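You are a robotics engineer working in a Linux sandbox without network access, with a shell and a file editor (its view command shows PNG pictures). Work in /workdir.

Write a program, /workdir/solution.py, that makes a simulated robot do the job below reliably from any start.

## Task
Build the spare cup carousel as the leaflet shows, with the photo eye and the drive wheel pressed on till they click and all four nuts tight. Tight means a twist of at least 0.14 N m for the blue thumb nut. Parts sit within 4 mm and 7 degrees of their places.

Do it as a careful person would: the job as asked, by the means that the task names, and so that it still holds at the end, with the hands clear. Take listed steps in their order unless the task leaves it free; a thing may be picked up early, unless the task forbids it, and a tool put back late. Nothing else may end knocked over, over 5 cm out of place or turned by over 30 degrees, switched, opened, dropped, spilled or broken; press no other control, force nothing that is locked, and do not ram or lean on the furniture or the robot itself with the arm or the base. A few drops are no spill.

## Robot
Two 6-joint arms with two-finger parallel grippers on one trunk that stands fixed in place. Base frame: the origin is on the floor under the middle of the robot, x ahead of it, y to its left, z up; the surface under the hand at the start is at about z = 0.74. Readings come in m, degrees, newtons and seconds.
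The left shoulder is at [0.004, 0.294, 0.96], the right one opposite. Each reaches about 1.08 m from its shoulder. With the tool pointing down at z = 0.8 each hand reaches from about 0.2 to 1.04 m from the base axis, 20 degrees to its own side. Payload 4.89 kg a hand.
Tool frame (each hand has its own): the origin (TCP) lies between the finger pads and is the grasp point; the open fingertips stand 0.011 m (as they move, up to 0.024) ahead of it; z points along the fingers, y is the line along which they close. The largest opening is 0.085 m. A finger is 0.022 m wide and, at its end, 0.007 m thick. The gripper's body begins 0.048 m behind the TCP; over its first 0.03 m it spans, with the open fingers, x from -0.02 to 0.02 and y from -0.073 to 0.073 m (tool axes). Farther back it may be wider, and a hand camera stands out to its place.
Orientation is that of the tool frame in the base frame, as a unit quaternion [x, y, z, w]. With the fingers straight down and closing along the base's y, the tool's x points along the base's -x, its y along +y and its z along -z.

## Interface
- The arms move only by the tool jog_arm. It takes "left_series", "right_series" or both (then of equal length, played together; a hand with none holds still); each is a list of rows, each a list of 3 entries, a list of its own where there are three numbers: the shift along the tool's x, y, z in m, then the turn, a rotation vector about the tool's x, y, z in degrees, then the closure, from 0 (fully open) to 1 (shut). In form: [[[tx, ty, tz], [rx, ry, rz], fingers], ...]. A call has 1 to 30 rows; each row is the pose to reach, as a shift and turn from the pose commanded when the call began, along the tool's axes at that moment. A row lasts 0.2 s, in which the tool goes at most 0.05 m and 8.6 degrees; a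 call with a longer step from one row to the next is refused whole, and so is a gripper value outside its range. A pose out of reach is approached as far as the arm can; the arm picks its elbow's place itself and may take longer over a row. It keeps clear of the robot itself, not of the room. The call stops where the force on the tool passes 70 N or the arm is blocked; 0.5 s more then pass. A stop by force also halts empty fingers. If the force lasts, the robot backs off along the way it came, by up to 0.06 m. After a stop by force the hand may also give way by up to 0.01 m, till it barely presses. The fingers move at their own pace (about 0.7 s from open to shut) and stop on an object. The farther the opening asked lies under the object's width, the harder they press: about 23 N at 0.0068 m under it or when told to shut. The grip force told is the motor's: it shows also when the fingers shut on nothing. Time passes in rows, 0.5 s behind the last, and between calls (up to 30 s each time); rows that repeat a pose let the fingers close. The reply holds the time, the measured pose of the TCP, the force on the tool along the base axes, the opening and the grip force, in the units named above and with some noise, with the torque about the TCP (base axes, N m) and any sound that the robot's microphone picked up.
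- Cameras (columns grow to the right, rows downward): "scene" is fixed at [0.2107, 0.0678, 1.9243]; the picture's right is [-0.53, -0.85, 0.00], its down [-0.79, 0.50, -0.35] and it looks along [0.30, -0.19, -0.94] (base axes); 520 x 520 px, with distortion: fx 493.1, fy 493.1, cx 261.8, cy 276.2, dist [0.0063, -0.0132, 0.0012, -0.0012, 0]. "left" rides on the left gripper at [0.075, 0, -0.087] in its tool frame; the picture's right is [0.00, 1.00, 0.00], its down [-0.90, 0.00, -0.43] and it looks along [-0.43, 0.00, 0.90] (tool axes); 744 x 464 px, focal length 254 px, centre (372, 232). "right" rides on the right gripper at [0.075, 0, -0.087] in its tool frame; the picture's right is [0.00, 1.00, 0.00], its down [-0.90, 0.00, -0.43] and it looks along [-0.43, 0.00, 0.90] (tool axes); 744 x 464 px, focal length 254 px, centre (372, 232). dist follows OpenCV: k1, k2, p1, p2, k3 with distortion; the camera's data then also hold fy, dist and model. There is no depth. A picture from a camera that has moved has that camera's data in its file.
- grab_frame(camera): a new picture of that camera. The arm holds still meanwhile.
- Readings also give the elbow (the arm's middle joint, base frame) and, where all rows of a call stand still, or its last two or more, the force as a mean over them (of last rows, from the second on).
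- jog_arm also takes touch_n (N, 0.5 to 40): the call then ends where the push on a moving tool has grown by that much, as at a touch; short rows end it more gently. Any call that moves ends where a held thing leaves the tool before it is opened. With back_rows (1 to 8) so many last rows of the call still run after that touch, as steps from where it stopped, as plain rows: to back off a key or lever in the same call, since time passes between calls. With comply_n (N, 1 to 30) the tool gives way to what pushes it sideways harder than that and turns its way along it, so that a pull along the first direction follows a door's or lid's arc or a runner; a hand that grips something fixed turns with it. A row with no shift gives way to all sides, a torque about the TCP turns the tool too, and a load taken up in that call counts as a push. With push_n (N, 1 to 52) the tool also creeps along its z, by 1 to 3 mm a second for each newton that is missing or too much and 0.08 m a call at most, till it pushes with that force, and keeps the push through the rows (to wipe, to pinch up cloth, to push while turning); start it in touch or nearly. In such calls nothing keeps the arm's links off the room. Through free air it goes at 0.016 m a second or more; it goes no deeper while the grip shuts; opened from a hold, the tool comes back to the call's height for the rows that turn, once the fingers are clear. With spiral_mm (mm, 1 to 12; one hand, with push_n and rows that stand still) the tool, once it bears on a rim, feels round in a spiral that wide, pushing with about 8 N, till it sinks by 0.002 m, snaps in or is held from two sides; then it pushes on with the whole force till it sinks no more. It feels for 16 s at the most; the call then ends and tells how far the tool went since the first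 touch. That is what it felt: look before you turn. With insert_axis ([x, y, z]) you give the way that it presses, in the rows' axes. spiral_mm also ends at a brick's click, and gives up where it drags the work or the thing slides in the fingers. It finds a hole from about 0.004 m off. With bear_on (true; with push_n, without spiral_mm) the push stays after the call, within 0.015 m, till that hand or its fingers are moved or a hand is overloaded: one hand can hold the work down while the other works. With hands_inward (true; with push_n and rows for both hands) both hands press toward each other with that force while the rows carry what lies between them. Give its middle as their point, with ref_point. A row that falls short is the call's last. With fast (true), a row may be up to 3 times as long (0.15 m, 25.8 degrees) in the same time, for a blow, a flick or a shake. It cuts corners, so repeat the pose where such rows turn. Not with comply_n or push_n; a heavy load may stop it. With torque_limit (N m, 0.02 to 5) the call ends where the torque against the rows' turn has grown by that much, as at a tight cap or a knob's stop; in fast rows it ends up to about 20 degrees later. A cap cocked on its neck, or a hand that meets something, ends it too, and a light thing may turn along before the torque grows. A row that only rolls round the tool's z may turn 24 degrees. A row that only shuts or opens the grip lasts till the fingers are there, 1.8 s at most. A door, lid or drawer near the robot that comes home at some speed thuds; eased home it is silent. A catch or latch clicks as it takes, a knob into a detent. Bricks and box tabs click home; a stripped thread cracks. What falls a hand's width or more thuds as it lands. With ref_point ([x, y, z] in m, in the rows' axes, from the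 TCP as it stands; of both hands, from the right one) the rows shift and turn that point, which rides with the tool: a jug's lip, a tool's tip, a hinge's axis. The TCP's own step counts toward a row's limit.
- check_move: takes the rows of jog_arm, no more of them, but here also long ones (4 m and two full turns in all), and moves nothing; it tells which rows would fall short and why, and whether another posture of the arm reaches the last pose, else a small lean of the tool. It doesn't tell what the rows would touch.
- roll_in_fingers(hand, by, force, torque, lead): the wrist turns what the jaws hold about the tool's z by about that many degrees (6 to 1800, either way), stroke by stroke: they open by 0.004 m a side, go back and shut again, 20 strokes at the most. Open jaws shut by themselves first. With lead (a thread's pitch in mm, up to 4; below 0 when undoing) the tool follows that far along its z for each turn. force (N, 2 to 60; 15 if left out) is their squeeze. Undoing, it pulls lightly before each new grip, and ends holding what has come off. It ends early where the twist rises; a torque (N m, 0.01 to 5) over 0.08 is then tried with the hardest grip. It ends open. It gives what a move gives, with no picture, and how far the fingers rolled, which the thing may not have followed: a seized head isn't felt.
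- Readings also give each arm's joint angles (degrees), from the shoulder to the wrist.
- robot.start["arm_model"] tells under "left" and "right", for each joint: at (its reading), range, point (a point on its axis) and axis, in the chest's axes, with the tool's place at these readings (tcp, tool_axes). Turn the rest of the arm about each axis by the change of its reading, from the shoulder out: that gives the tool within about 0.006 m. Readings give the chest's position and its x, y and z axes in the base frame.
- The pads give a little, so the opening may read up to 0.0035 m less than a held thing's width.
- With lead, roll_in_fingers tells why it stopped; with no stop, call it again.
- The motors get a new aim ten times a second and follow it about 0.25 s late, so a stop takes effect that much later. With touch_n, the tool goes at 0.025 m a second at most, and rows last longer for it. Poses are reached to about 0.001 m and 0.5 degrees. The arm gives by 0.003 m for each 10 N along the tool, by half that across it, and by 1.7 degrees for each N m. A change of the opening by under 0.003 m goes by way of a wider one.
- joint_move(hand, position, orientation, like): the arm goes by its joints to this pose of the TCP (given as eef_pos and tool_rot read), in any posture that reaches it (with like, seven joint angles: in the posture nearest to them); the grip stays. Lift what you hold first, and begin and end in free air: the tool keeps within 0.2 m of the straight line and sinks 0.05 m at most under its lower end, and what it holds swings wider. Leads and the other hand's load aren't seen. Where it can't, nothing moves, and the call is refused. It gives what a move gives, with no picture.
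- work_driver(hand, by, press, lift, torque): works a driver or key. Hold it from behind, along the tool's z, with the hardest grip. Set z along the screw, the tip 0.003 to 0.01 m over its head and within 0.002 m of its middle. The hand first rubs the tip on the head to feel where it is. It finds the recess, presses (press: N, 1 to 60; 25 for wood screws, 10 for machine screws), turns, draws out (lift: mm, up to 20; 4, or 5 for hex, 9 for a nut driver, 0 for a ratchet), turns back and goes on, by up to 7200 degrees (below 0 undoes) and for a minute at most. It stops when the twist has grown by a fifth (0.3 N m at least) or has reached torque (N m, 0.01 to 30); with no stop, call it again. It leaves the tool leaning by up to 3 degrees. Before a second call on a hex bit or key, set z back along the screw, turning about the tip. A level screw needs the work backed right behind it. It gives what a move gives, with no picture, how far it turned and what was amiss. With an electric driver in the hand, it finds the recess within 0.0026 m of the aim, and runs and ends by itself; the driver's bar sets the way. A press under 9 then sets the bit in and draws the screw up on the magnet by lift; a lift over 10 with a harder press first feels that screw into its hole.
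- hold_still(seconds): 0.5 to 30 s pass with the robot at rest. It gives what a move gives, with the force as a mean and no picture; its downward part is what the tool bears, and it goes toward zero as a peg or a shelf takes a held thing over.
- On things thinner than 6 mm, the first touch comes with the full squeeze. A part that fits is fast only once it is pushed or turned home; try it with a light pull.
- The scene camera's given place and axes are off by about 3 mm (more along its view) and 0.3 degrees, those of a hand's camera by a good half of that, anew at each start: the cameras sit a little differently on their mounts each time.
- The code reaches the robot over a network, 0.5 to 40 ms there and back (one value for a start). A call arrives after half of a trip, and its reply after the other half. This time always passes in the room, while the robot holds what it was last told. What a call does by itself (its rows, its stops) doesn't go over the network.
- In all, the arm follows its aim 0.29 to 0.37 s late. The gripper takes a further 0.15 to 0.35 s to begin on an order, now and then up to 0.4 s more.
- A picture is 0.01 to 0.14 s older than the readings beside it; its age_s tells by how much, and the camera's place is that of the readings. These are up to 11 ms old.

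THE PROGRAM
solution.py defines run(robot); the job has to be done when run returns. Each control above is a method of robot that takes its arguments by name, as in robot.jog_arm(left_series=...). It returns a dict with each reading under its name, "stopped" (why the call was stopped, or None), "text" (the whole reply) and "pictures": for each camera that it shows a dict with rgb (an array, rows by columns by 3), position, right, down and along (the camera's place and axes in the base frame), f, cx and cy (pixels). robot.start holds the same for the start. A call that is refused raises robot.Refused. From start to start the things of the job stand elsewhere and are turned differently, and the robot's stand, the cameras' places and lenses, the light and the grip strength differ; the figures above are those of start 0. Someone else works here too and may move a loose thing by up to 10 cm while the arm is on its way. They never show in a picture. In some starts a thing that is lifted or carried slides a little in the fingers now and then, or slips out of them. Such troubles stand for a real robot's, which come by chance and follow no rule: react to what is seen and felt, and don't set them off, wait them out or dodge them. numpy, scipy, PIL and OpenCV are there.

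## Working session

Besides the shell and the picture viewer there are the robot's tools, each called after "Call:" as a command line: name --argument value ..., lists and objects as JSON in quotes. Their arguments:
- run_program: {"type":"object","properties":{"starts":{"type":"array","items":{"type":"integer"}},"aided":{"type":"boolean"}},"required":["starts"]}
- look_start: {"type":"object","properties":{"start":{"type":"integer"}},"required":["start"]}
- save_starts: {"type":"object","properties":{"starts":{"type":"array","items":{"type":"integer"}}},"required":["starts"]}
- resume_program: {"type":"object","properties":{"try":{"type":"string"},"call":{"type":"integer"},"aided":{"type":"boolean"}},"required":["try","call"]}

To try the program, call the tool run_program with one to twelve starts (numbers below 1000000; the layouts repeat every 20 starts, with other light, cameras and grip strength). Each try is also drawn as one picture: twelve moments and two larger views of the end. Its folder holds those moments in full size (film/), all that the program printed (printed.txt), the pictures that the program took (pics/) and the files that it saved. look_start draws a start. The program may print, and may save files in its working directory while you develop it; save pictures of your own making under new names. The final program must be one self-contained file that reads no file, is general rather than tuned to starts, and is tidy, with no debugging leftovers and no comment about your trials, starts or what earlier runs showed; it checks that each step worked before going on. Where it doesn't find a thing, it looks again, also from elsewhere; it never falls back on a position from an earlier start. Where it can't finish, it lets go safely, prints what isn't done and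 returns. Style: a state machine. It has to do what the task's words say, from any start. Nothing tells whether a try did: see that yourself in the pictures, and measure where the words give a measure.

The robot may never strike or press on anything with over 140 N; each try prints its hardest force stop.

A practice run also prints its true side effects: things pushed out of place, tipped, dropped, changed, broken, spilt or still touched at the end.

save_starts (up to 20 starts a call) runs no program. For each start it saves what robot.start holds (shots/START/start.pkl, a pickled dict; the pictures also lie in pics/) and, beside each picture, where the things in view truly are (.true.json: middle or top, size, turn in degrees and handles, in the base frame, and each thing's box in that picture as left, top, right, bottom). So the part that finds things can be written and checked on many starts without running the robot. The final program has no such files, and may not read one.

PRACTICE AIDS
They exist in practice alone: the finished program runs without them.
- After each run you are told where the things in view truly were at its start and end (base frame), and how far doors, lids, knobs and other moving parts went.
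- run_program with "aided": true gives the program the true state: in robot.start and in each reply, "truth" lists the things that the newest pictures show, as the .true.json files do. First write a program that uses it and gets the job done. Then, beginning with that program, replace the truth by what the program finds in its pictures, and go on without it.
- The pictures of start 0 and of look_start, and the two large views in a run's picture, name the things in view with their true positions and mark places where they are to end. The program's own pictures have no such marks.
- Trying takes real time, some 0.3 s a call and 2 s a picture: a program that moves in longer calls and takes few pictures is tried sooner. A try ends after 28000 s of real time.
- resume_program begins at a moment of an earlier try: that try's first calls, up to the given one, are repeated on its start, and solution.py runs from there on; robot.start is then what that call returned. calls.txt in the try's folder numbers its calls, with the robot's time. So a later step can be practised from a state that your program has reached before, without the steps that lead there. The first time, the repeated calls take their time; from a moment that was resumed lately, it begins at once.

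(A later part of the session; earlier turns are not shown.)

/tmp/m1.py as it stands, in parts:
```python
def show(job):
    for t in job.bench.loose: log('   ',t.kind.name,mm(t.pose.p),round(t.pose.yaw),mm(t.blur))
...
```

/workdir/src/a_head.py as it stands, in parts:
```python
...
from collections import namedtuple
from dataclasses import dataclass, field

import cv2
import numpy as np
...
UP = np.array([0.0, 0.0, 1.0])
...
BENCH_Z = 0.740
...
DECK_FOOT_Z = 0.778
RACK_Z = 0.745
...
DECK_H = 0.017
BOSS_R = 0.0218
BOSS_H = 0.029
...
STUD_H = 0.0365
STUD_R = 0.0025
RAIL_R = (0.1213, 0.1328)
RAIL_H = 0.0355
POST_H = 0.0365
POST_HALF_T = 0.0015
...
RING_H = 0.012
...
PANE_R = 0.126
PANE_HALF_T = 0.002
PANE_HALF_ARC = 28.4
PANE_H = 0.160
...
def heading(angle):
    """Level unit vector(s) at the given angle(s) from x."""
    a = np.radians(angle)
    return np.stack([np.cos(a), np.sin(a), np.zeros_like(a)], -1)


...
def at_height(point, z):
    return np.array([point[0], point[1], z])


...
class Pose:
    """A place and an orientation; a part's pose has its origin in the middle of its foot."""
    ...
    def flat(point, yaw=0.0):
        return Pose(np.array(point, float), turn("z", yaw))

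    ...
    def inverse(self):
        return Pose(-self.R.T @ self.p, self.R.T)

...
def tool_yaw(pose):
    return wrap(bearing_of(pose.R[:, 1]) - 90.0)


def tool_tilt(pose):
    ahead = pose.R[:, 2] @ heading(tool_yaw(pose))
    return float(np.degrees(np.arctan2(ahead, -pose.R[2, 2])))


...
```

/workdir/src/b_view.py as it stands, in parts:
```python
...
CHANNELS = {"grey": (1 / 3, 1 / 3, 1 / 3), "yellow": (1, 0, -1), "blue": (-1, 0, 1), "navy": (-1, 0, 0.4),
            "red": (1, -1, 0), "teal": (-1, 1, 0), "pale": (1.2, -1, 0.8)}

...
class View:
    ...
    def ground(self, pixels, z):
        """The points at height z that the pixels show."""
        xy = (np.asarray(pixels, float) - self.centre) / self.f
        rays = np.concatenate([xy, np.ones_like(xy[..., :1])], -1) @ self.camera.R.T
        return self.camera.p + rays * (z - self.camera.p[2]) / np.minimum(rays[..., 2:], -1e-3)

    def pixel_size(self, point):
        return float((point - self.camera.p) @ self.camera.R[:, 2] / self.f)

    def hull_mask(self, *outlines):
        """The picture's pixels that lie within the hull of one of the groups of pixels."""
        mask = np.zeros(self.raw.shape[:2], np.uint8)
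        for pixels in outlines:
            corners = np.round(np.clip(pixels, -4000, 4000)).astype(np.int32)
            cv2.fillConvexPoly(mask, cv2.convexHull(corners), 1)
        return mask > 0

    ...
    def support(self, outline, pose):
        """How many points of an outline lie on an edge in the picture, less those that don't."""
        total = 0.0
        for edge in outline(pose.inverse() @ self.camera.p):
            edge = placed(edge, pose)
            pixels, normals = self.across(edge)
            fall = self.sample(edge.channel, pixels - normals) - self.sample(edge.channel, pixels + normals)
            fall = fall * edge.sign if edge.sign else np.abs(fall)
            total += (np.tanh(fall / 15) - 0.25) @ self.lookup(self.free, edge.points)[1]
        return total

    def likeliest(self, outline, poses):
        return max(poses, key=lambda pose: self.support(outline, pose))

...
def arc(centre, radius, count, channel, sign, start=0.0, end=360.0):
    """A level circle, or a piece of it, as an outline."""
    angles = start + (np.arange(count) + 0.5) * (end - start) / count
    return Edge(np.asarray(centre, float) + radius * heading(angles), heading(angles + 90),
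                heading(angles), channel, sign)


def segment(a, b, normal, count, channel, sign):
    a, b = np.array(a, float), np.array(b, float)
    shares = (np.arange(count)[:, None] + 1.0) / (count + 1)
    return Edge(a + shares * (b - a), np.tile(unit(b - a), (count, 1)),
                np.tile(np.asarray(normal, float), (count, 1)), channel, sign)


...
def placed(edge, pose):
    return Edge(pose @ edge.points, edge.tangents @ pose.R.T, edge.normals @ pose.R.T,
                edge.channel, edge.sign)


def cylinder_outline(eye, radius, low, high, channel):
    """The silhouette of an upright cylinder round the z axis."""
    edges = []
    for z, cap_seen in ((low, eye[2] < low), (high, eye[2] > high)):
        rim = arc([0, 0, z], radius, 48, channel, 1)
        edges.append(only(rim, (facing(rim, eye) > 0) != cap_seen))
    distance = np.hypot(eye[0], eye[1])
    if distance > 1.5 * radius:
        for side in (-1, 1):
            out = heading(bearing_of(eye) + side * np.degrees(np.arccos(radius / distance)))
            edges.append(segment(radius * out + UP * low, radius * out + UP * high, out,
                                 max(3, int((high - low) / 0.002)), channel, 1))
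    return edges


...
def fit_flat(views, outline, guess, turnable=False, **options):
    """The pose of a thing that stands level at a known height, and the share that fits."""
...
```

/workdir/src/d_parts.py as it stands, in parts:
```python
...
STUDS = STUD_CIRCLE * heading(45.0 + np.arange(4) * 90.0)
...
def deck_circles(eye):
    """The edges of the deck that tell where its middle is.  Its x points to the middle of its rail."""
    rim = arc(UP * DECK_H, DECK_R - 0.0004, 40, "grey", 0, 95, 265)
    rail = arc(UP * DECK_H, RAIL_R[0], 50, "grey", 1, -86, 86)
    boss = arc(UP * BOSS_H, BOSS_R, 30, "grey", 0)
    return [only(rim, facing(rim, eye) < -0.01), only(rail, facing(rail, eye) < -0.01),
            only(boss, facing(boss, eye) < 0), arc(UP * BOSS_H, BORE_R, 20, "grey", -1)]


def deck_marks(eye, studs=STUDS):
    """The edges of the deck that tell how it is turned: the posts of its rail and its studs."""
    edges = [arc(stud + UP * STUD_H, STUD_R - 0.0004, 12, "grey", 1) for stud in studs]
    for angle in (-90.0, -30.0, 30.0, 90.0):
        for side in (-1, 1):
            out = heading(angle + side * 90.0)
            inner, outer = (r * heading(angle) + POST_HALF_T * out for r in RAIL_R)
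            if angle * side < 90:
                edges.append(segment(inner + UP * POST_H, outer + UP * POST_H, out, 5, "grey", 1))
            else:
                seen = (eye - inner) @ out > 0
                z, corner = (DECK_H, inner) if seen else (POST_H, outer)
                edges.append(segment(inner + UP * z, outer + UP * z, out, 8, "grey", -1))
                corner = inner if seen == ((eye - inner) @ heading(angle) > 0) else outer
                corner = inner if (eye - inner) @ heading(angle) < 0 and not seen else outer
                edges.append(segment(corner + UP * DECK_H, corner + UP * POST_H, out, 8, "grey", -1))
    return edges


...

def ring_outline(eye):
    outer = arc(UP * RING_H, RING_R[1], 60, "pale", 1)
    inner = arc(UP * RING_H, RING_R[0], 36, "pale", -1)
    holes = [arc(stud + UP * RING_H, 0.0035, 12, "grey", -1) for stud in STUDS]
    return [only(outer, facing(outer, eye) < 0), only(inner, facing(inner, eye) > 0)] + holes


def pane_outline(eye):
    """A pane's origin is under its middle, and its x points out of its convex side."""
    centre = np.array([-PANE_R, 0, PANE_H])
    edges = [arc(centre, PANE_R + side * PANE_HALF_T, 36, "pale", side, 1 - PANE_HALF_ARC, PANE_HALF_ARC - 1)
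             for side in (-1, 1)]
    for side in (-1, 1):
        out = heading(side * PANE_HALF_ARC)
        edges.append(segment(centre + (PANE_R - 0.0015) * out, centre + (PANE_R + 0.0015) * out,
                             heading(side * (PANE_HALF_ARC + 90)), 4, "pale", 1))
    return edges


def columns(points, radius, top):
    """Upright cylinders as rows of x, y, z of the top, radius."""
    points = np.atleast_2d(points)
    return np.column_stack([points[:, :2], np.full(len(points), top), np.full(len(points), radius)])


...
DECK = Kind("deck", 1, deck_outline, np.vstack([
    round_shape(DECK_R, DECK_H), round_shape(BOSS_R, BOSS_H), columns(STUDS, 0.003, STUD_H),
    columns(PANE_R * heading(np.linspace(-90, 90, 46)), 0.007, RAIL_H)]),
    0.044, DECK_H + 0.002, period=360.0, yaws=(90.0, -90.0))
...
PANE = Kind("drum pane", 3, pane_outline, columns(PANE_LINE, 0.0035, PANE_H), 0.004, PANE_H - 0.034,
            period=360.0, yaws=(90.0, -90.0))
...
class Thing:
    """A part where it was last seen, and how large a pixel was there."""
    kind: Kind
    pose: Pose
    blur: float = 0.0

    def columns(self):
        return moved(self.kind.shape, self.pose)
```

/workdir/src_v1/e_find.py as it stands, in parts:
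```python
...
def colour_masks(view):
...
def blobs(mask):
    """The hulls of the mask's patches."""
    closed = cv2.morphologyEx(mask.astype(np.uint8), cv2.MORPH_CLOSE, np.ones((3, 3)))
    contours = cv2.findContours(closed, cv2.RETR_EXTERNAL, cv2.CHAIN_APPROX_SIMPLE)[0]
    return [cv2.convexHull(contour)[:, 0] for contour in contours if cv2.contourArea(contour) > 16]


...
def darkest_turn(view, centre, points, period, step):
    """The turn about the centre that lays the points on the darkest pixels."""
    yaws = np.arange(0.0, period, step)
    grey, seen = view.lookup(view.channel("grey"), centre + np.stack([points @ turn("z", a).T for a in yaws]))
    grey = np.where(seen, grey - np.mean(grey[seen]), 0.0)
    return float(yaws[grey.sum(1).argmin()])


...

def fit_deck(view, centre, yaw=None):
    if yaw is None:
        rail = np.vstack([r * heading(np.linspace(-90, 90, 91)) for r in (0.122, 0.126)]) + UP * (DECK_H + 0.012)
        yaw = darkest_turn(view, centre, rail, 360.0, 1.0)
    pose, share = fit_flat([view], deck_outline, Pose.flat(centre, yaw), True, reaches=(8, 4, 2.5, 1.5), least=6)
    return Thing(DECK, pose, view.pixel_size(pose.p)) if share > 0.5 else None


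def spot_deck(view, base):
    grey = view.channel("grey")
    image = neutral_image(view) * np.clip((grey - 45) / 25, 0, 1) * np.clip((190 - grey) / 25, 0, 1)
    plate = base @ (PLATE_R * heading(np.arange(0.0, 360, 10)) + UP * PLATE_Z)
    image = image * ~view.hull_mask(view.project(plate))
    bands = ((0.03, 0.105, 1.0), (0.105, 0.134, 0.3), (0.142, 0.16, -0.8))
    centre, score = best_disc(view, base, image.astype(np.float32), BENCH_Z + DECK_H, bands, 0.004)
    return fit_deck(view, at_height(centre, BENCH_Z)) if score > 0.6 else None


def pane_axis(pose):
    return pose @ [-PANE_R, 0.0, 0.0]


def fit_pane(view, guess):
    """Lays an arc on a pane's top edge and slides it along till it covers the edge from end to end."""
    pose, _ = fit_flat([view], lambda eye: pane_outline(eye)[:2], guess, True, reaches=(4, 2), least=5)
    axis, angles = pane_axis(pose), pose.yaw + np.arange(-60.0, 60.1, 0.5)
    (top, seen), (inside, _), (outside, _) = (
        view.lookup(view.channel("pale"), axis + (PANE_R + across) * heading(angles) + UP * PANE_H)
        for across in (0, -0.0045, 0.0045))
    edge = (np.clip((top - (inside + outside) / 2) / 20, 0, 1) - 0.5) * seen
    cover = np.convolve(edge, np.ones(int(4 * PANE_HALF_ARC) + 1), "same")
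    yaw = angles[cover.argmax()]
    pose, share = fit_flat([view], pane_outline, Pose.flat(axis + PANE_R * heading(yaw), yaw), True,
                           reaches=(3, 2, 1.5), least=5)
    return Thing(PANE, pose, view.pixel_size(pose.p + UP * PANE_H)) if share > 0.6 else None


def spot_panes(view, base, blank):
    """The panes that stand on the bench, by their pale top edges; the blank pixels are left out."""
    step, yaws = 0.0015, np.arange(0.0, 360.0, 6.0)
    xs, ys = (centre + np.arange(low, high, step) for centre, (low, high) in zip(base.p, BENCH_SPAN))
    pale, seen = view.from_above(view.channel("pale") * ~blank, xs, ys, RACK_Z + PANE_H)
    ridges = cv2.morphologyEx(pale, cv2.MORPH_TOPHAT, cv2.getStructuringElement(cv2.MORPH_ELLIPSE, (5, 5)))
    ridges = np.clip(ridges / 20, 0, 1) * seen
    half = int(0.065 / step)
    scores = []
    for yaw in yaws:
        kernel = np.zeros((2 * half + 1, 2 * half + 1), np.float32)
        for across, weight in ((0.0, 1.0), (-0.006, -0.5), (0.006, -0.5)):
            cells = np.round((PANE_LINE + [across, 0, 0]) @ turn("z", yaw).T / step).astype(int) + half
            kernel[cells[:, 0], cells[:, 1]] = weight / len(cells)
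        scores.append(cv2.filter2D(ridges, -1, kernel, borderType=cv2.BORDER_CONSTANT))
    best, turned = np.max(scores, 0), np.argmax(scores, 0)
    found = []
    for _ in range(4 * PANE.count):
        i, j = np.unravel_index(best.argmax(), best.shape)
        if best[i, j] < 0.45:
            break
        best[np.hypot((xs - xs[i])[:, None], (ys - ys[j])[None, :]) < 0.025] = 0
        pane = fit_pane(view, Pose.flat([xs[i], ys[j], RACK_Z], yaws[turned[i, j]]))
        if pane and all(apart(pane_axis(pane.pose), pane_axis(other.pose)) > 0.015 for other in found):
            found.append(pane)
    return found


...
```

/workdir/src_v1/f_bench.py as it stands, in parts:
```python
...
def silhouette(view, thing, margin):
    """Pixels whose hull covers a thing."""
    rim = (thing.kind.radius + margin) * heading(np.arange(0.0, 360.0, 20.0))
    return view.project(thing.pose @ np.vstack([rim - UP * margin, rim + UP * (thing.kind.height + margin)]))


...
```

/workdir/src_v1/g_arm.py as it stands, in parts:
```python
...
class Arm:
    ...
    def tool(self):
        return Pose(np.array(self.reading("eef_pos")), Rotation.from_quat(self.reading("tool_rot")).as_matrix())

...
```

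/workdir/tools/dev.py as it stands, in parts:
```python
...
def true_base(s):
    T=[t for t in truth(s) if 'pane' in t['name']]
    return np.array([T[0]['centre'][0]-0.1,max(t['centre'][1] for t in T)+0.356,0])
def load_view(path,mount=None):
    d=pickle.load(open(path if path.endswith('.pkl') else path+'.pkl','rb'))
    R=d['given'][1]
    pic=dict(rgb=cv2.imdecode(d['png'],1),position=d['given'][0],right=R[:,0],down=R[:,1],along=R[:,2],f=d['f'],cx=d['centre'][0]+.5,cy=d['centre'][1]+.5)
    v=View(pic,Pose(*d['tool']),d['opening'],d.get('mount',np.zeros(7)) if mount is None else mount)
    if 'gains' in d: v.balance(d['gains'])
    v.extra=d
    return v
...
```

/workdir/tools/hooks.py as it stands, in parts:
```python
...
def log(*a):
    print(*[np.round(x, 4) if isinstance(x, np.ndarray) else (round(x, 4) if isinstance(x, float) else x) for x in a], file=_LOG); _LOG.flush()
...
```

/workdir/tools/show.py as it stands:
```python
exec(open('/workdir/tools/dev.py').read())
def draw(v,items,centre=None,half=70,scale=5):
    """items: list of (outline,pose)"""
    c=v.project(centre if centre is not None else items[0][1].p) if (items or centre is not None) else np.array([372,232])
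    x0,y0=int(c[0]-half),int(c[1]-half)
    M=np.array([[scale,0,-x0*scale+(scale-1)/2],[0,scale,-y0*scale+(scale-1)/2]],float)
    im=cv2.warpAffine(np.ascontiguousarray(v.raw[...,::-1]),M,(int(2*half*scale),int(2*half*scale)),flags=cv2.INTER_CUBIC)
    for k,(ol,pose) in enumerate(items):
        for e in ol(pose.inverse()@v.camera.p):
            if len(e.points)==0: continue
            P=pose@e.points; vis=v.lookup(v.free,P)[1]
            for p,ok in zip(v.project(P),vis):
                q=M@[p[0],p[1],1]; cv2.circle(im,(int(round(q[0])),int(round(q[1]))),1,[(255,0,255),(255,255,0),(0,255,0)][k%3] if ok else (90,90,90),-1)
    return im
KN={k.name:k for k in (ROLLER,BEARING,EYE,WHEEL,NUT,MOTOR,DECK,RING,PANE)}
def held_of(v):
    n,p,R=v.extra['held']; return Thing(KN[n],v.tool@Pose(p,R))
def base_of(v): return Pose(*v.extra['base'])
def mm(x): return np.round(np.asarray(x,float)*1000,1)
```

View /workdir/view/a.png

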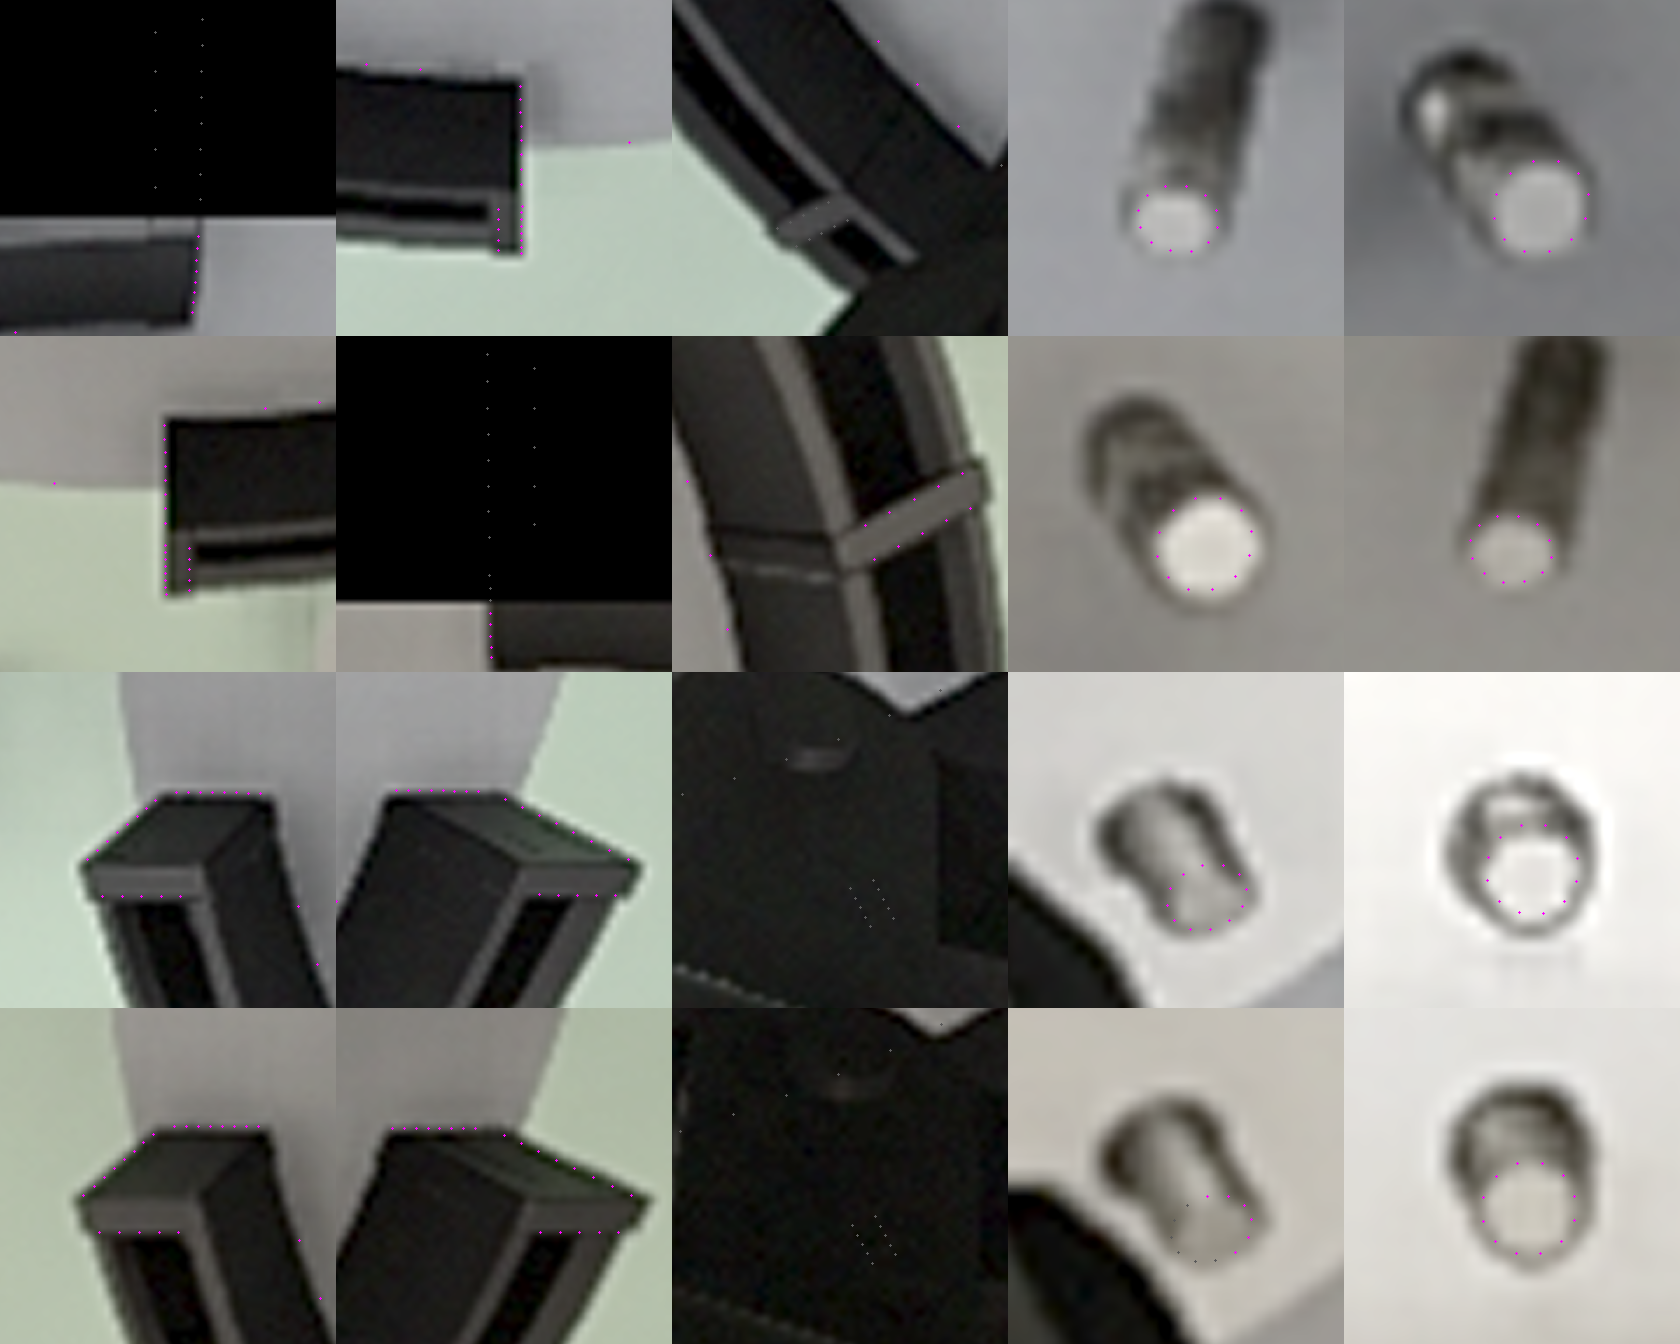

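```bash
cd /workdir; python3 - <<'P'
s=open('src/a_head.py').read()
s=s.replace("STUD_R = 0.0025\n","STUD_R = 0.003\n").replace("from dataclasses import dataclass, field\n","from dataclasses import dataclass, field\nfrom functools import partial\n")
open('src/a_head.py','w').write(s)
s=open('src/b_view.py').read()
s=s.replace('''def cylinder_outline(eye, radius, low, high, channel):''','''def outline_at(outline, pose, eye):
    """The outline of something that has this pose within a larger thing."""
    return [placed(edge, pose) for edge in outline(pose.inverse() @ eye)]


def cylinder_outline(eye, radius, low, high, channel, count=48):''').replace("rim = arc([0, 0, z], radius, 48, channel, 1)","rim = arc([0, 0, z], radius, count, channel, 1)")
s=s.replace('''        for edge in outline(pose.inverse() @ self.camera.p):
            edge = placed(edge, pose)
''','''        for edge in outline_at(outline, pose, self.camera.p):
''')
s=s.replace('''"pale": (1.2, -1, 0.8)}''','''"pale": (1.2, -1, 0.8),
            "dark": (-1 / 3, -1 / 3, -1 / 3)}''')
open('src/b_view.py','w').write(s)
s=open('src/d_parts.py').read()
s=s.replace('''arc(UP * BOSS_H, BOSS_R, 30, "grey", 0)''','''arc(UP * BOSS_H, BOSS_R, 30, "grey", 1)''')
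old=s[s.index("def deck_marks"):s.index("def ring_outline")]
s=s.replace(old,'''def stud_outline(eye):
    top = STUD_H - DECK_H - RING_H
    return cylinder_outline(eye, STUD_R, 0.0, top - 0.0007, "dark", 14) + [arc(UP * top, 0.0023, 12, "grey", 1)]


def deck_marks(eye, nuts=0):
    """The edges that tell how the deck is turned: the rail's posts, the studs and the nuts on them."""
    edges = []
    for k, stud in enumerate(STUDS):
        edges += outline_at(nut_outline if k < nuts else stud_outline, Pose(stud + UP * (DECK_H + RING_H)), eye)
    for angle in (-90.0, -30.0, 30.0, 90.0):
        for side in (-1, 1):
            out = heading(angle + side * 90.0)
            inner, outer = (r * heading(angle) + POST_HALF_T * out for r in RAIL_R)
            if angle * side < 90:
                edges.append(segment(inner + UP * POST_H, outer + UP * POST_H, out, 5, "grey", 1))
                continue
            seen = (eye - inner) @ out > 0
            corner = outer if seen == ((eye - inner) @ heading(angle) < 0) else inner
            level = UP * (DECK_H if seen else POST_H)
            edges += [segment(inner + level, outer + level, out, 8, "dark", 1),
                      segment(corner + UP * DECK_H, corner + UP * POST_H, out, 8, "dark", 1)]
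    return edges


def deck_outline(eye, nuts=0):
    return deck_circles(eye) + deck_marks(eye, nuts)


''')
old=s[s.index("def pane_outline"):s.index("def columns(")]
s=s.replace(old,'''def pane_top(eye):
    """A pane's origin is under its middle, and its x points out of its convex side."""
    return [arc([-PANE_R, 0, PANE_H], PANE_R + side * PANE_HALF_T, 36, "pale", side,
                1 - PANE_HALF_ARC, PANE_HALF_ARC - 1) for side in (-1, 1)]


def pane_ends(eye):
    """An end shows as a pale upright strip, or else as the end of the pale top."""
    edges = []
    for end in (-1, 1):
        radial, out = heading(end * PANE_HALF_ARC), heading(end * (PANE_HALF_ARC + 90))
        middle = PANE_R * (radial - heading(0.0))
        inner, outer = middle - PANE_HALF_T * radial, middle + PANE_HALF_T * radial
        if (eye - middle) @ out > 0:
            edges += [segment(corner + UP * 0.02, corner + UP * PANE_H, corner - middle, 16, "pale", 1)
                      for corner in (inner, outer)]
        else:
            corner = outer if (eye - middle) @ radial > 0 else inner
            edges += [segment(inner + UP * PANE_H, outer + UP * PANE_H, out, 6, "pale", 1),
                      segment(corner + UP * 0.02, corner + UP * PANE_H, out, 12, "grey", 0)]
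    return edges


def pane_outline(eye):
    return pane_top(eye) + pane_ends(eye)


''')
open('src/d_parts.py','w').write(s)
s=open('src/e_find.py').read()
old=s[s.index("def fit_deck"):s.index("def spot_deck")]
s=s.replace(old,'''def fit_deck(view, guess, sweep, nuts=0):
    """The deck near the guess and turned from it by sweep at the most, or None."""
    pose, _ = fit_flat([view], deck_circles, guess, reaches=(8, 4, 2), least=6)
    pose = view.likeliest(partial(deck_marks, nuts=nuts),
                          [Pose.flat(pose.p, guess.yaw + yaw) for yaw in np.arange(-sweep, sweep, 0.5)])
    pose, share = fit_flat([view], partial(deck_outline, nuts=nuts), pose, True, reaches=(2.5, 1.5), least=6)
    return Thing(DECK, pose, view.pixel_size(pose.p), share) if share > 0.4 else None


''')
s=s.replace('''    return fit_deck(view, at_height(centre, BENCH_Z)) if score > 0.6 else None
''','''    if score < 0.6:
        return None
    centre = at_height(centre, BENCH_Z)
    rail = np.vstack([r * heading(np.linspace(-90, 90, 91)) for r in (0.122, 0.126)]) + UP * (DECK_H + 0.012)
    return fit_deck(view, Pose.flat(centre, darkest_turn(view, centre, rail, 360.0, 1.0)), 10.0)
''')
old=s[s.index("def pane_axis"):s.index("def spot_panes")]
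s=s.replace(old,'''def pane_axis(pose):
    return pose @ [-PANE_R, 0.0, 0.0]


def slid(pose, sweep):
    """The poses of a pane that is slid along its arc, by sweep at the most."""
    axis = Pose(np.array([-PANE_R, 0.0, 0.0]))
    return [pose @ axis @ Pose.flat([0, 0, 0], angle) @ axis.inverse() for angle in np.arange(-sweep, sweep, 0.4)]


def fit_pane(view, guess, sweep):
    """Lays an arc on a pane's top edge and slides it along till the ends fit too."""
    pose, _ = fit_flat([view], pane_top, guess, True, reaches=(5, 2), least=5)
    pose = view.likeliest(pane_outline, slid(pose, sweep))
    pose, share = fit_flat([view], pane_outline, pose, True, reaches=(2, 1.5), least=5)
    return Thing(PANE, pose, view.pixel_size(pose.p + UP * PANE_H), share) if share > 0.3 else None


''')
s=s.replace("yaws[turned[i, j]]))","yaws[turned[i, j]]), 20.0)")
open('src/e_find.py','w').write(s)
s=open('src/d_parts.py').read()
s=s.replace("    blur: float = 0.0\n","    blur: float = 0.0\n    share: float = 0.0\n")
open('src/d_parts.py','w').write(s)
P
cat > /tmp/a.py <<'P'
exec(open('/workdir/tools/show.py').read())
for r,L in [(0,[(181,0),(193,0),(198,0),(205,0),(217,0),(239,1),(248,1),(264,2),(272,2),(327,2),(333,2),(339,2)]),(1,[(194,0),(202,0),(208,0),(216,0),(238,1),(247,1),(267,1),(287,1),(349,1),(355,1)])]:
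    for n,nuts in L:
        v=load_view(f'runs/012_start{r}/v{n}')
        if v.extra['held'] and 'pane' not in v.extra['held'][0]: v.free&=~v.hull_mask(silhouette(v,held_of(v),0.001))
        t=time.time(); d=fit_deck(v,Pose.flat(base_of(v).p+UP*DECK_FOOT_Z,0),20,nuts)
        print(r,n,v.extra['held'] and v.extra['held'][0],d and (mm(d.pose.p-base_of(v).p)[:2],round(d.pose.yaw,2),round(d.share,2)),round(time.time()-t,2))
for r,L in [(0,[318,321]),(1,[307,310,313,319,325,331,337,340,343])]:
    for n in L:
        v=load_view(f'runs/012_start{r}/v{n}'); b=true_base(r); t=time.time()
        P=spot_panes(v,Pose.flat(b),np.zeros(v.free.shape,bool))
        print(r,n,[(mm(p.pose.p-b-[0.1,-0.392,0])[:2].tolist(),round(p.pose.yaw,1),round(p.share,2)) for p in P],round(time.time()-t,1))
P
python3 /tmp/a.py
```

```text
0 181 None (array([ 0.2, -0.3]), -5.97, 0.81) 0.43
0 193 hub ring (array([ 0.1, -0.7]), -5.77, 0.68) 0.45
0 198 hub ring (array([-1.6,  0. ]), -3.77, 0.71) 0.45
0 205 None (array([0.8, 0.7]), 0.4, 0.76) 0.41
0 217 thumb nut (array([1.2, 0.9]), 0.51, 0.7) 0.48
0 239 None (array([-1. ,  1.1]), -3.11, 0.75) 0.43
0 248 thumb nut (array([-1.3,  0.7]), -3.06, 0.76) 0.43
0 264 None (array([-0.5, -1.4]), -6.1, 0.83) 0.41
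0 272 thumb nut (array([-0.6, -1.5]), -5.97, 0.86) 0.4
0 327 drum pane (array([0.6, 0.5]), -0.51, 0.84) 0.42
0 333 drum pane (array([-2. , -0.1]), 3.05, 0.84) 0.41
0 339 drum pane (array([-1.8,  0.4]), 1.64, 0.87) 0.41
1 194 None (array([-0.4,  0.8]), -0.11, 0.84) 0.42
1 202 hub ring (array([-0.1,  0.5]), -0.09, 0.71) 0.44
1 208 None (array([-0. ,  0.7]), -0.15, 0.66) 0.42
1 216 thumb nut (array([-0.4,  0.9]), -0.15, 0.65) 0.42
1 238 None (array([-0.2, -0.7]), -6.13, 0.78) 0.4
1 247 thumb nut (array([-0.5, -1.3]), -6.19, 0.8) 0.41
1 267 thumb nut (array([-0.1, -1.4]), -6.89, 0.66) 0.42
1 287 thumb nut (array([ 1.1, -0.9]), -7.99, 0.5) 0.4
1 349 drum pane (array([-1.6, -0.8]), -14.29, 0.8) 0.39
1 355 drum pane (array([-1.5,  1. ]), -14.62, 0.8) 0.38
0 318 [([-1.6, 28.7], -90.5, 1.0), ([-1.6, -7.3], -90.4, 0.86), ([-1.7, -43.3], -90.3, 0.72)] 2.7
0 321 [([-1.6, 28.5], -90.5, 0.94), ([-3.8, -10.6], -91.2, 0.33), ([-5.4, -44.0], -90.3, 0.53)] 2.7
1 307 [([0.2, 27.6], -90.6, 1.0), ([-2.2, -14.4], -91.6, 0.43), ([-2.7, -45.4], -89.6, 0.52)] 2.6
1 310 [([-0.0, 27.3], -90.6, 0.94), ([-0.1, -8.8], -90.6, 0.93), ([-2.3, -45.7], -90.0, 0.39)] 2.8
1 313 [([-0.2, -8.9], -90.8, 0.43), ([40.4, 96.6], -166.4, 0.41)] 2.6
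1 319 [([-0.5, 25.4], -92.6, 0.39), ([-0.4, -8.5], -90.3, 0.85)] 2.6
1 325 [([-0.4, -44.4], -90.1, 0.9), ([-17.6, 284.4], 14.5, 0.39)] 2.7
1 331 [([-0.0, 27.6], -90.6, 0.81), ([1.4, -8.4], -89.8, 0.94), ([-0.1, -44.4], -90.6, 0.78)] 2.6
1 337 [([-0.2, -8.6], -90.7, 0.95), ([-0.0, 27.5], -90.6, 0.88), ([-16.0, -43.8], -97.8, 0.4)] 2.6
1 340 [([-0.2, 27.6], -90.6, 0.91), ([-0.3, -8.5], -90.7, 0.94), ([-16.4, -43.6], -97.9, 0.68)] 2.3
1 343 [([65.4, 29.9], -71.8, 0.3), ([-2.3, -9.4], -89.8, 0.54), ([-0.8, 26.1], -89.2, 0.3), ([27.7, 184.6], -162.7, 0.36), ([84.2, 10.2], -89.8, 0.58)] 2.2
```

```bash
cd /workdir; cat > /tmp/a.py <<'P'
exec(open('/workdir/tools/show.py').read())
ims=[]
for r,n in [(0,321),(1,313),(1,343),(1,340),(1,325),(1,319)]:
    v=load_view(f'runs/012_start{r}/v{n}'); b=true_base(r)
    G=[Pose.flat(b+[0.1-0.0016*(r==0),-0.4+0.036*k-0.0005*(r==1),RACK_Z],-90.5) for k in (-1,0,1)]
    print(r,n,mm(v.tool.p-b),tool_yaw(v.tool).round(),round(tool_tilt(v.tool)),[ (lambda p: p and (mm(p.pose.p-g.p)[:2].tolist(),round(p.share,2)))(fit_pane(v,g,8)) for g in G])
    ims.append(draw(v,[(pane_outline,g) for g in G],v.ground([372,210],0.9),140,2))
cv2.imwrite('view/a.png',np.vstack([np.hstack(ims[:3]),np.hstack(ims[3:])]))
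P
python3 /tmp/a.py
```

```text
Traceback (most recent call last):
  File "/tmp/a.py", line 6, in <module>
    print(r,n,mm(v.tool.p-b),tool_yaw(v.tool).round(),round(tool_tilt(v.tool)),[ (lambda p: p and (mm(p.pose.p-g.p)[:2].tolist(),round(p.share,2)))(fit_pane(v,g,8)) for g in G])
                             ^^^^^^^^^^^^^^^^^^^^^^
AttributeError: 'float' object has no attribute 'round'
```

View /workdir/view/a.png

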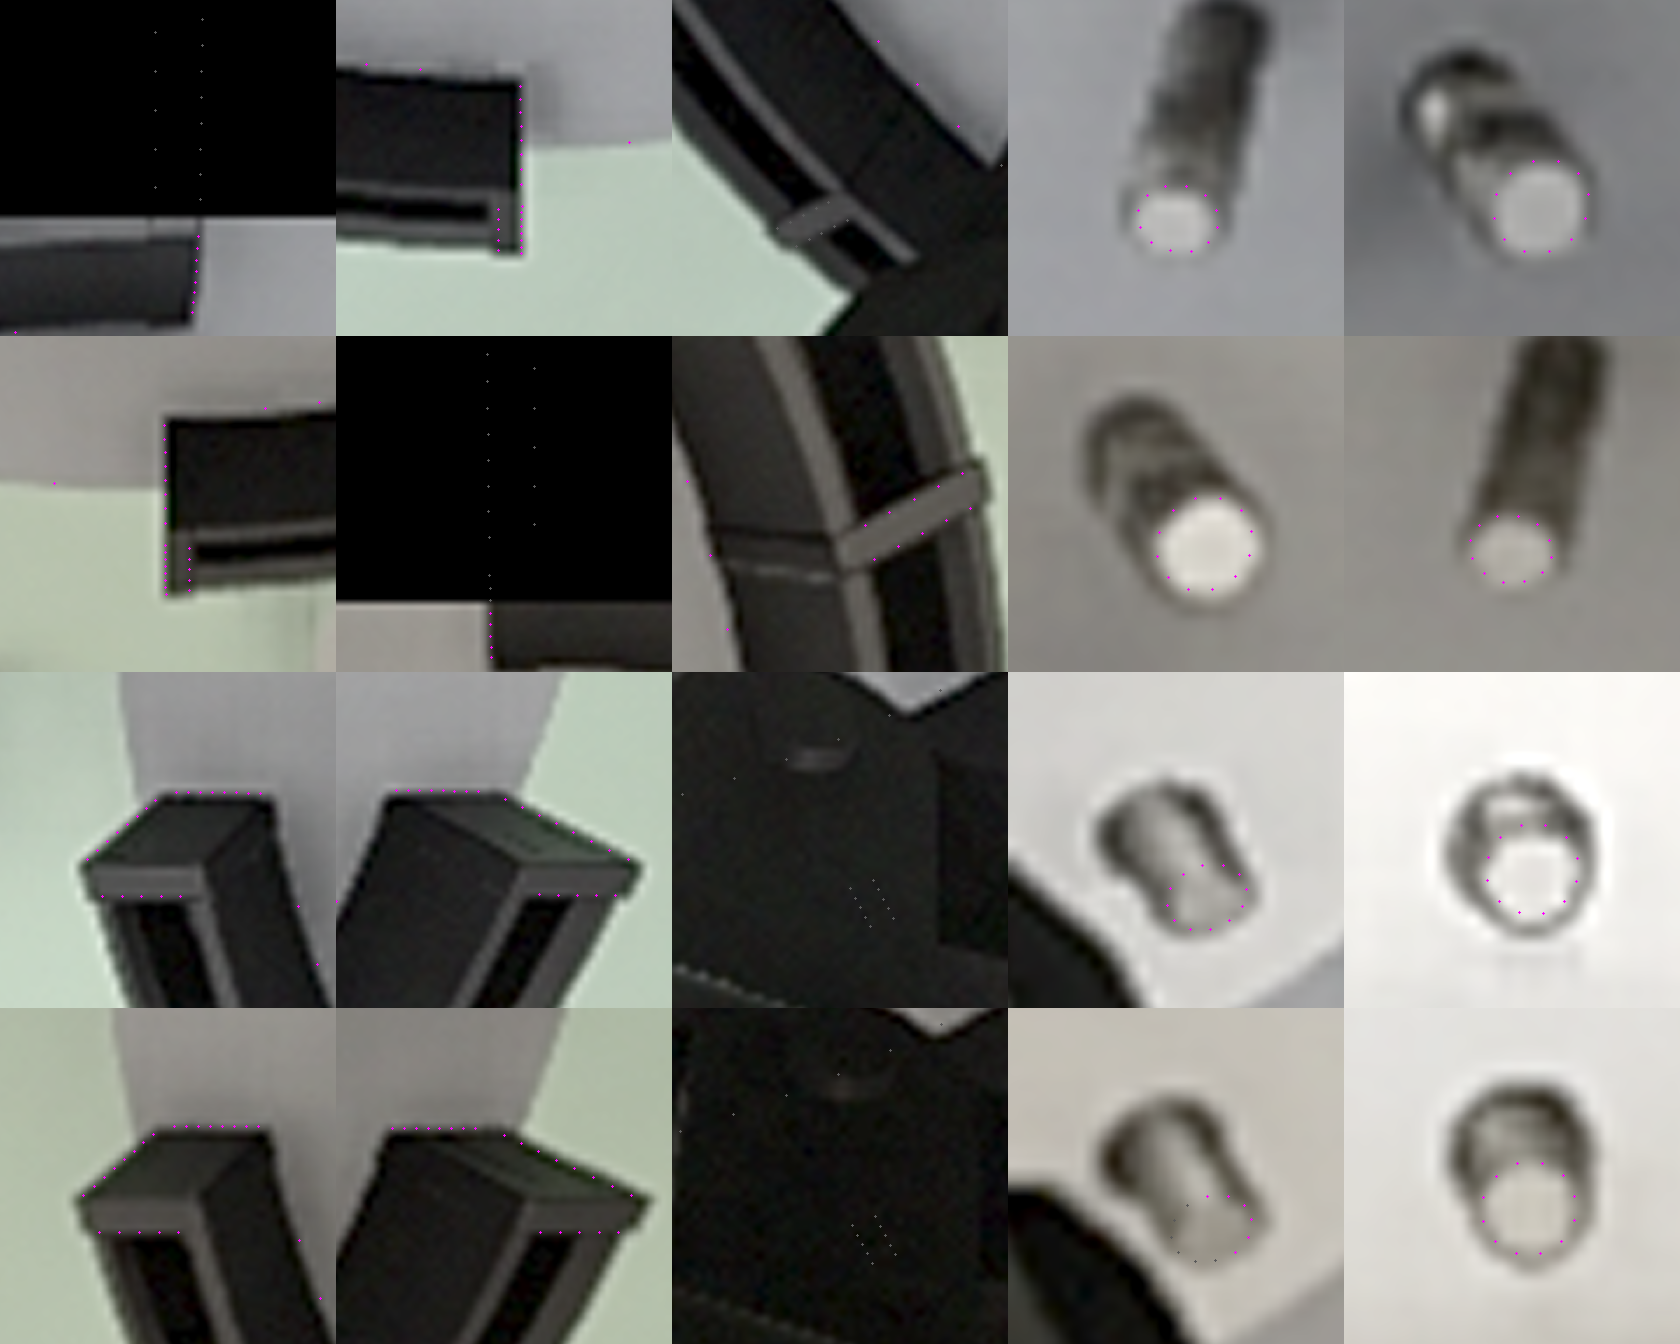

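```bash
cd /workdir; sed -i 's/tool_yaw(v.tool).round()/round(tool_yaw(v.tool))/' /tmp/a.py; python3 /tmp/a.py && python3 -c "
import cv2; im=cv2.imread('/workdir/view/a.png'); cv2.imwrite('/workdir/view/a.png',cv2.resize(im,None,fx=0.8,fy=0.8,interpolation=cv2.INTER_AREA))"
```

```text
0 321 [  85.  -435.8  950.6] -6 0 [([-0.1, 0.8], 0.8), None, ([0.0, 0.5], 0.94)]
1 313 [  99.  -400.3  949. ] 0 0 [None, ([-0.2, -0.1], 0.82), None]
1 343 [  99.2 -399.7  949.5] -1 0 [None, ([-2.4, -1.0], 0.57), None]
1 340 [ 151.6 -425.5  979.9] 26 12 [([-0.4, 0.1], 0.77), ([-0.3, 0.0], 0.94), ([-0.2, 0.1], 0.91)]
1 325 [  99.9 -364.1  978.9] 0 0 [([-0.4, 0.1], 0.9), ([-7.6, -0.5], 0.34), ([-8.5, 0.1], 0.7)]
1 319 [  78.1 -399.7  978.5] -11 0 [([0.8, -0.2], 0.78), None, ([-0.2, -0.5], 0.5)]
```

View /workdir/view/a.png

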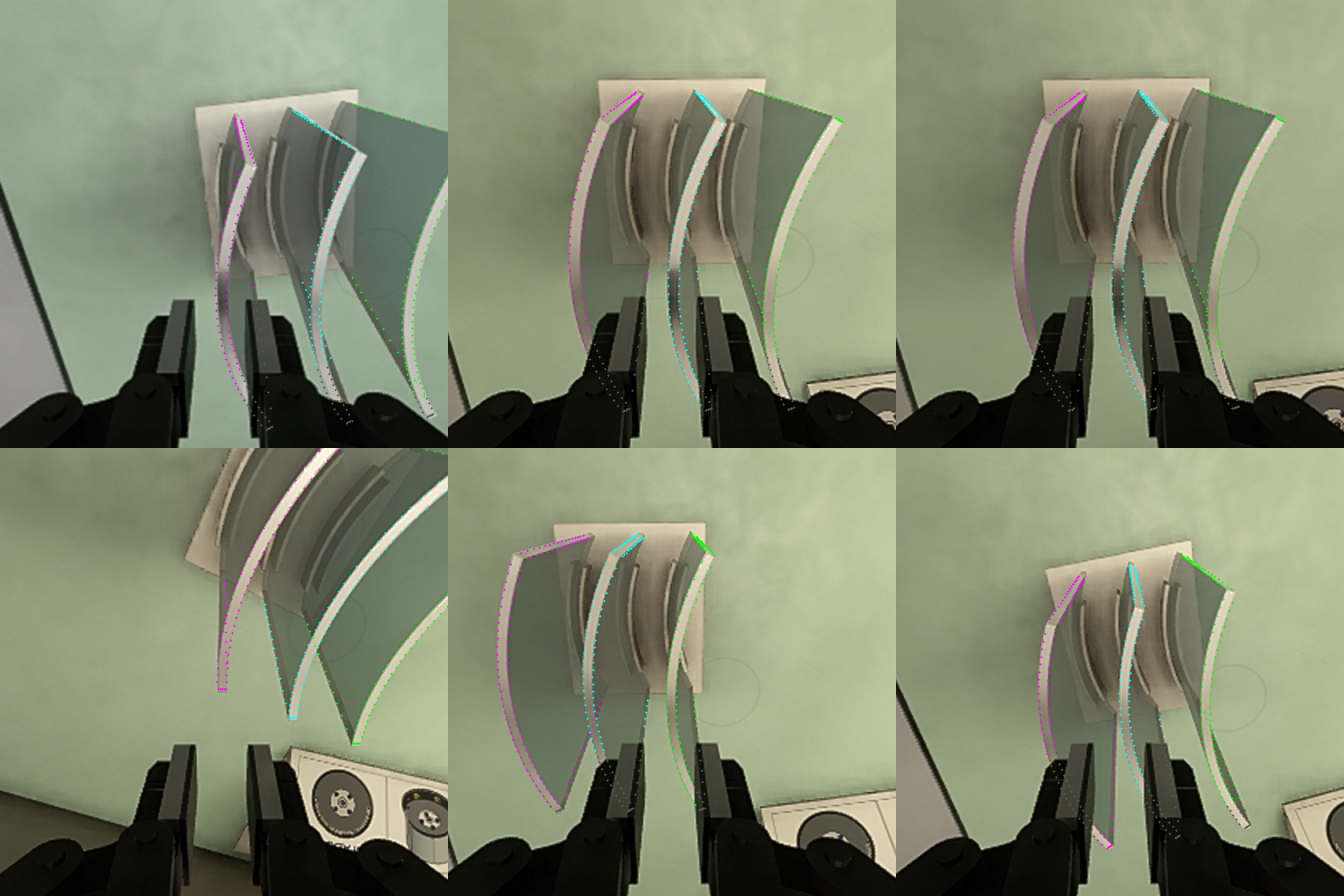

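```bash
cd /workdir; cat > /tmp/a.py <<'P'
exec(open('/workdir/tools/show.py').read())
for r,n in [(0,321),(1,343),(1,325)]:
    v=load_view(f'runs/012_start{r}/v{n}'); b=true_base(r)
    for k in (-1,0,1):
        g=Pose.flat(b+[0.1-0.0016*(r==0),-0.4+0.036*k-0.0005*(r==1),RACK_Z],-90.5)
        p,s=fit_flat([v],pane_top,g,True,reaches=(5,2),least=5)
        q=v.likeliest(pane_outline,slid(p,8))
        u,s2=fit_flat([v],pane_outline,g,True,reaches=(2,1.5),least=5)
        print(r,n,k,mm(p.p-g.p)[:2],round(p.yaw,1),round(s,2),'|',mm(q.p-g.p)[:2],round(v.support(pane_outline,q)),round(v.support(pane_outline,g)),'|',mm(u.p-g.p)[:2],round(s2,2))
P
python3 /tmp/a.py
```

```text
0 321 -1 [13.6  0.6] -84.0 0.7 | [-1.3 -0. ] 28 29 | [-0.1  0.8] 0.8
0 321 0 [-28.3   0.7] -103.2 0.0 | [-31.7   1.6] -38 30 | [-0.1  0.6] 0.83
0 321 1 [-0.9  0.5] -90.9 1.0 | [-0.   0.5] 65 64 | [0.  0.5] 0.94
1 343 -1 [36.1  0. ] -72.6 0.0 | [45.2  3.3] -21 24 | [-0.2  0.3] 0.76
1 343 0 [-9.9 -1.6] -94.7 0.7 | [-2. -2.] 3 30 | [-0.5  0.2] 0.81
1 343 1 [28.6 -0.3] -77.1 0.0 | [44.6  4.5] -32 52 | [-0.2  0.1] 0.89
1 325 -1 [ 3.  -1.3] -88.9 0.36 | [-0.5 -1.3] 21 46 | [-0.4  0.1] 0.9
1 325 0 [-16.2  -1.1] -97.4 0.94 | [-9.2 -1.8] -13 39 | [-0.1 -0.1] 0.82
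1 325 1 [ 9.5 -0.7] -85.7 0.22 | [-8.1 -0.8] 21 42 | [-0.6 -0.1] 0.81
```

```bash
cd /workdir; sed -i 's/pose, _ = fit_flat(\[view\], pane_top, guess, True, reaches=(5, 2), least=5)/pose, _ = fit_flat([view], pane_top, guess, reaches=(5, 3, 2), least=5)/' src/e_find.py; cat > /tmp/a.py <<'P'
exec(open('/workdir/tools/show.py').read())
import re
for r,L in [(0,[318,321]),(1,[307,310,313,319,325,331,337,340,343])]:
    t=open(f'runs/012_start{r}/log.txt').read(); L=[int(x) for x in re.findall(r'#(\d+) PIC right',t)[:2]]+L
    for n in L:
        v=load_view(f'runs/012_start{r}/v{n:03d}'); b=true_base(r); t=time.time()
        P=spot_panes(v,Pose.flat(b),np.zeros(v.free.shape,bool))
        print(r,n,[(*mm(p.pose.p-b-[0.1,-0.4,0])[:2].tolist(),round(p.pose.yaw),round(p.share,2)) for p in P])
P
python3 /tmp/a.py
```

```text
0 13 [(-1.4, -0.7, -90, 1.0), (-1.3, -36.3, -90, 0.99), (-1.5, 34.8, -90, 0.86)]
0 15 [(0.5, -36.5, -90, 0.99), (0.3, -1.0, -90, 0.83), (0.4, 34.6, -90, 0.98), (78.6, 196.0, 157, 0.3), (148.2, 219.5, -29, 0.35)]
0 318 [(-1.6, 36.7, -91, 1.0), (-1.6, 0.7, -90, 0.86), (-1.7, -35.2, -90, 0.72)]
0 321 [(-1.6, 36.5, -90, 0.94), (-1.7, 0.6, -90, 0.83), (-1.7, -35.2, -90, 0.8)]
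1 12 [(-0.8, -37.5, -90, 0.99), (-1.3, -1.8, -90, 0.96), (-1.1, 33.9, -90, 0.81), (-94.0, -19.1, 90, 0.39)]
1 14 [(-0.2, 34.3, -90, 0.94), (-0.2, -37.2, -90, 0.95), (-0.4, -1.5, -90, 0.91)]
1 307 [(0.2, 35.6, -91, 1.0), (0.1, -0.4, -91, 0.91), (-91.8, 123.8, -79, 0.31), (-0.1, -36.2, -90, 0.84), (34.8, 103.9, -172, 0.46)]
1 310 [(-0.0, 35.3, -91, 0.94), (-0.1, -0.8, -91, 0.93), (-0.2, -36.7, -90, 0.91)]
1 313 [(-0.1, 35.3, -90, 0.91), (0.1, -36.5, -90, 0.76), (-0.2, -0.5, -90, 0.82), (40.4, 104.6, -166, 0.4)]
1 319 [(-0.3, 35.3, -90, 0.84), (-0.5, -0.5, -90, 0.85), (-121.5, 163.5, -98, 0.44), (-14.8, -35.7, -97, 0.48), (43.0, 50.7, -16, 0.32)]
1 325 [(-0.4, -36.4, -90, 0.9), (-0.6, 35.4, -90, 0.81), (-0.1, -0.6, -90, 0.82), (-17.5, 292.1, 14, 0.39)]
1 331 [(1.7, 35.6, -90, 0.83), (-0.1, -0.4, -91, 0.89), (-0.1, -36.4, -91, 0.78), (26.1, 217.3, -6, 0.31), (-62.5, 132.3, -87, 0.3)]
1 337 [(-0.2, -0.6, -91, 0.95), (-0.0, 35.5, -91, 0.88), (-10.5, -36.2, -95, 0.73), (43.4, 185.5, 172, 0.32)]
1 340 [(-0.2, 35.6, -91, 0.9), (-0.3, -0.5, -91, 0.94), (-0.4, -36.4, -90, 0.77), (54.6, 228.6, 168, 0.3), (-49.4, 122.5, -67, 0.37)]
1 343 [(-0.2, 35.6, -90, 0.89), (-0.2, -36.2, -90, 0.76), (-0.5, -0.3, -90, 0.81)]
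```

```bash
cd /workdir; sed -i 's/share) if share > 0.3 else None/share) if share > 0.6 else None/' src/e_find.py; ls runs/011_start8/*.pkl | xargs -n1 basename | tr '\n' ' '; cat > /tmp/a.py <<'P'
exec(open('/workdir/tools/show.py').read())
ims=[]
def crop(v,c,half=40,s=4):
    v.raw=np.clip((v.raw/255.)**0.7*255,0,255).astype(np.uint8)
    return draw(v,[],v.ground(c,0.75),half,s)
for p,col in [('011_start8/v037','yellow'),('011_start8/v047','yellow'),('012_start0/v285','blue'),('012_start0/v282','blue'),('012_start1/v257','blue'),('012_start1/v277','blue'),('012_start1/v302','blue')]:
    v=load_view('runs/'+p,np.zeros(7) if '011' in p else None); B=sorted(blobs(colour_masks(v)[col]),key=lambda h:-cv2.contourArea(h))[:3]
    print(p,[(h.mean(0).round().tolist(),cv2.contourArea(h)) for h in B])
    for h in B: ims.append(crop(load_view('runs/'+p),h.mean(0),36,3))
ims+=[ims[0]*0]*7
cv2.imwrite('view/a.png',np.vstack([np.hstack(ims[i:i+7]) for i in range(0,len(ims)-7,7)]))
P
python3 /tmp/a.py
```

```text
v003.pkl v005.pkl v007.pkl v009.pkl v012.pkl v014.pkl v016.pkl v018.pkl v020.pkl v024.pkl v031.pkl v034.pkl v037.pkl v040.pkl v047.pkl v050.pkl v056.pkl v062.pkl v068.pkl 011_start8/v037 [([581.0, 17.0], 2210.5), ([310.0, 89.0], 1544.0), ([396.0, 161.0], 1026.5)]
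011_start8/v047 [([240.0, 149.0], 1408.0), ([155.0, 172.0], 1316.0), ([96.0, 238.0], 1204.0)]
012_start0/v285 [([370.0, 246.0], 1031.0), ([562.0, 328.0], 149.5), ([381.0, 390.0], 31.0)]
012_start0/v282 [([354.0, 173.0], 1077.0), ([368.0, 352.0], 654.5), ([553.0, 290.0], 412.5)]
012_start1/v257 [([469.0, 44.0], 1026.5), ([427.0, 181.0], 947.0), ([347.0, 322.0], 609.5)]
012_start1/v277 [([563.0, 40.0], 1213.0), ([544.0, 192.0], 1070.0), ([359.0, 176.0], 1035.0)]
012_start1/v302 [([139.0, 59.0], 1656.5), ([376.0, 132.0], 1402.0), ([370.0, 245.0], 853.0)]
```

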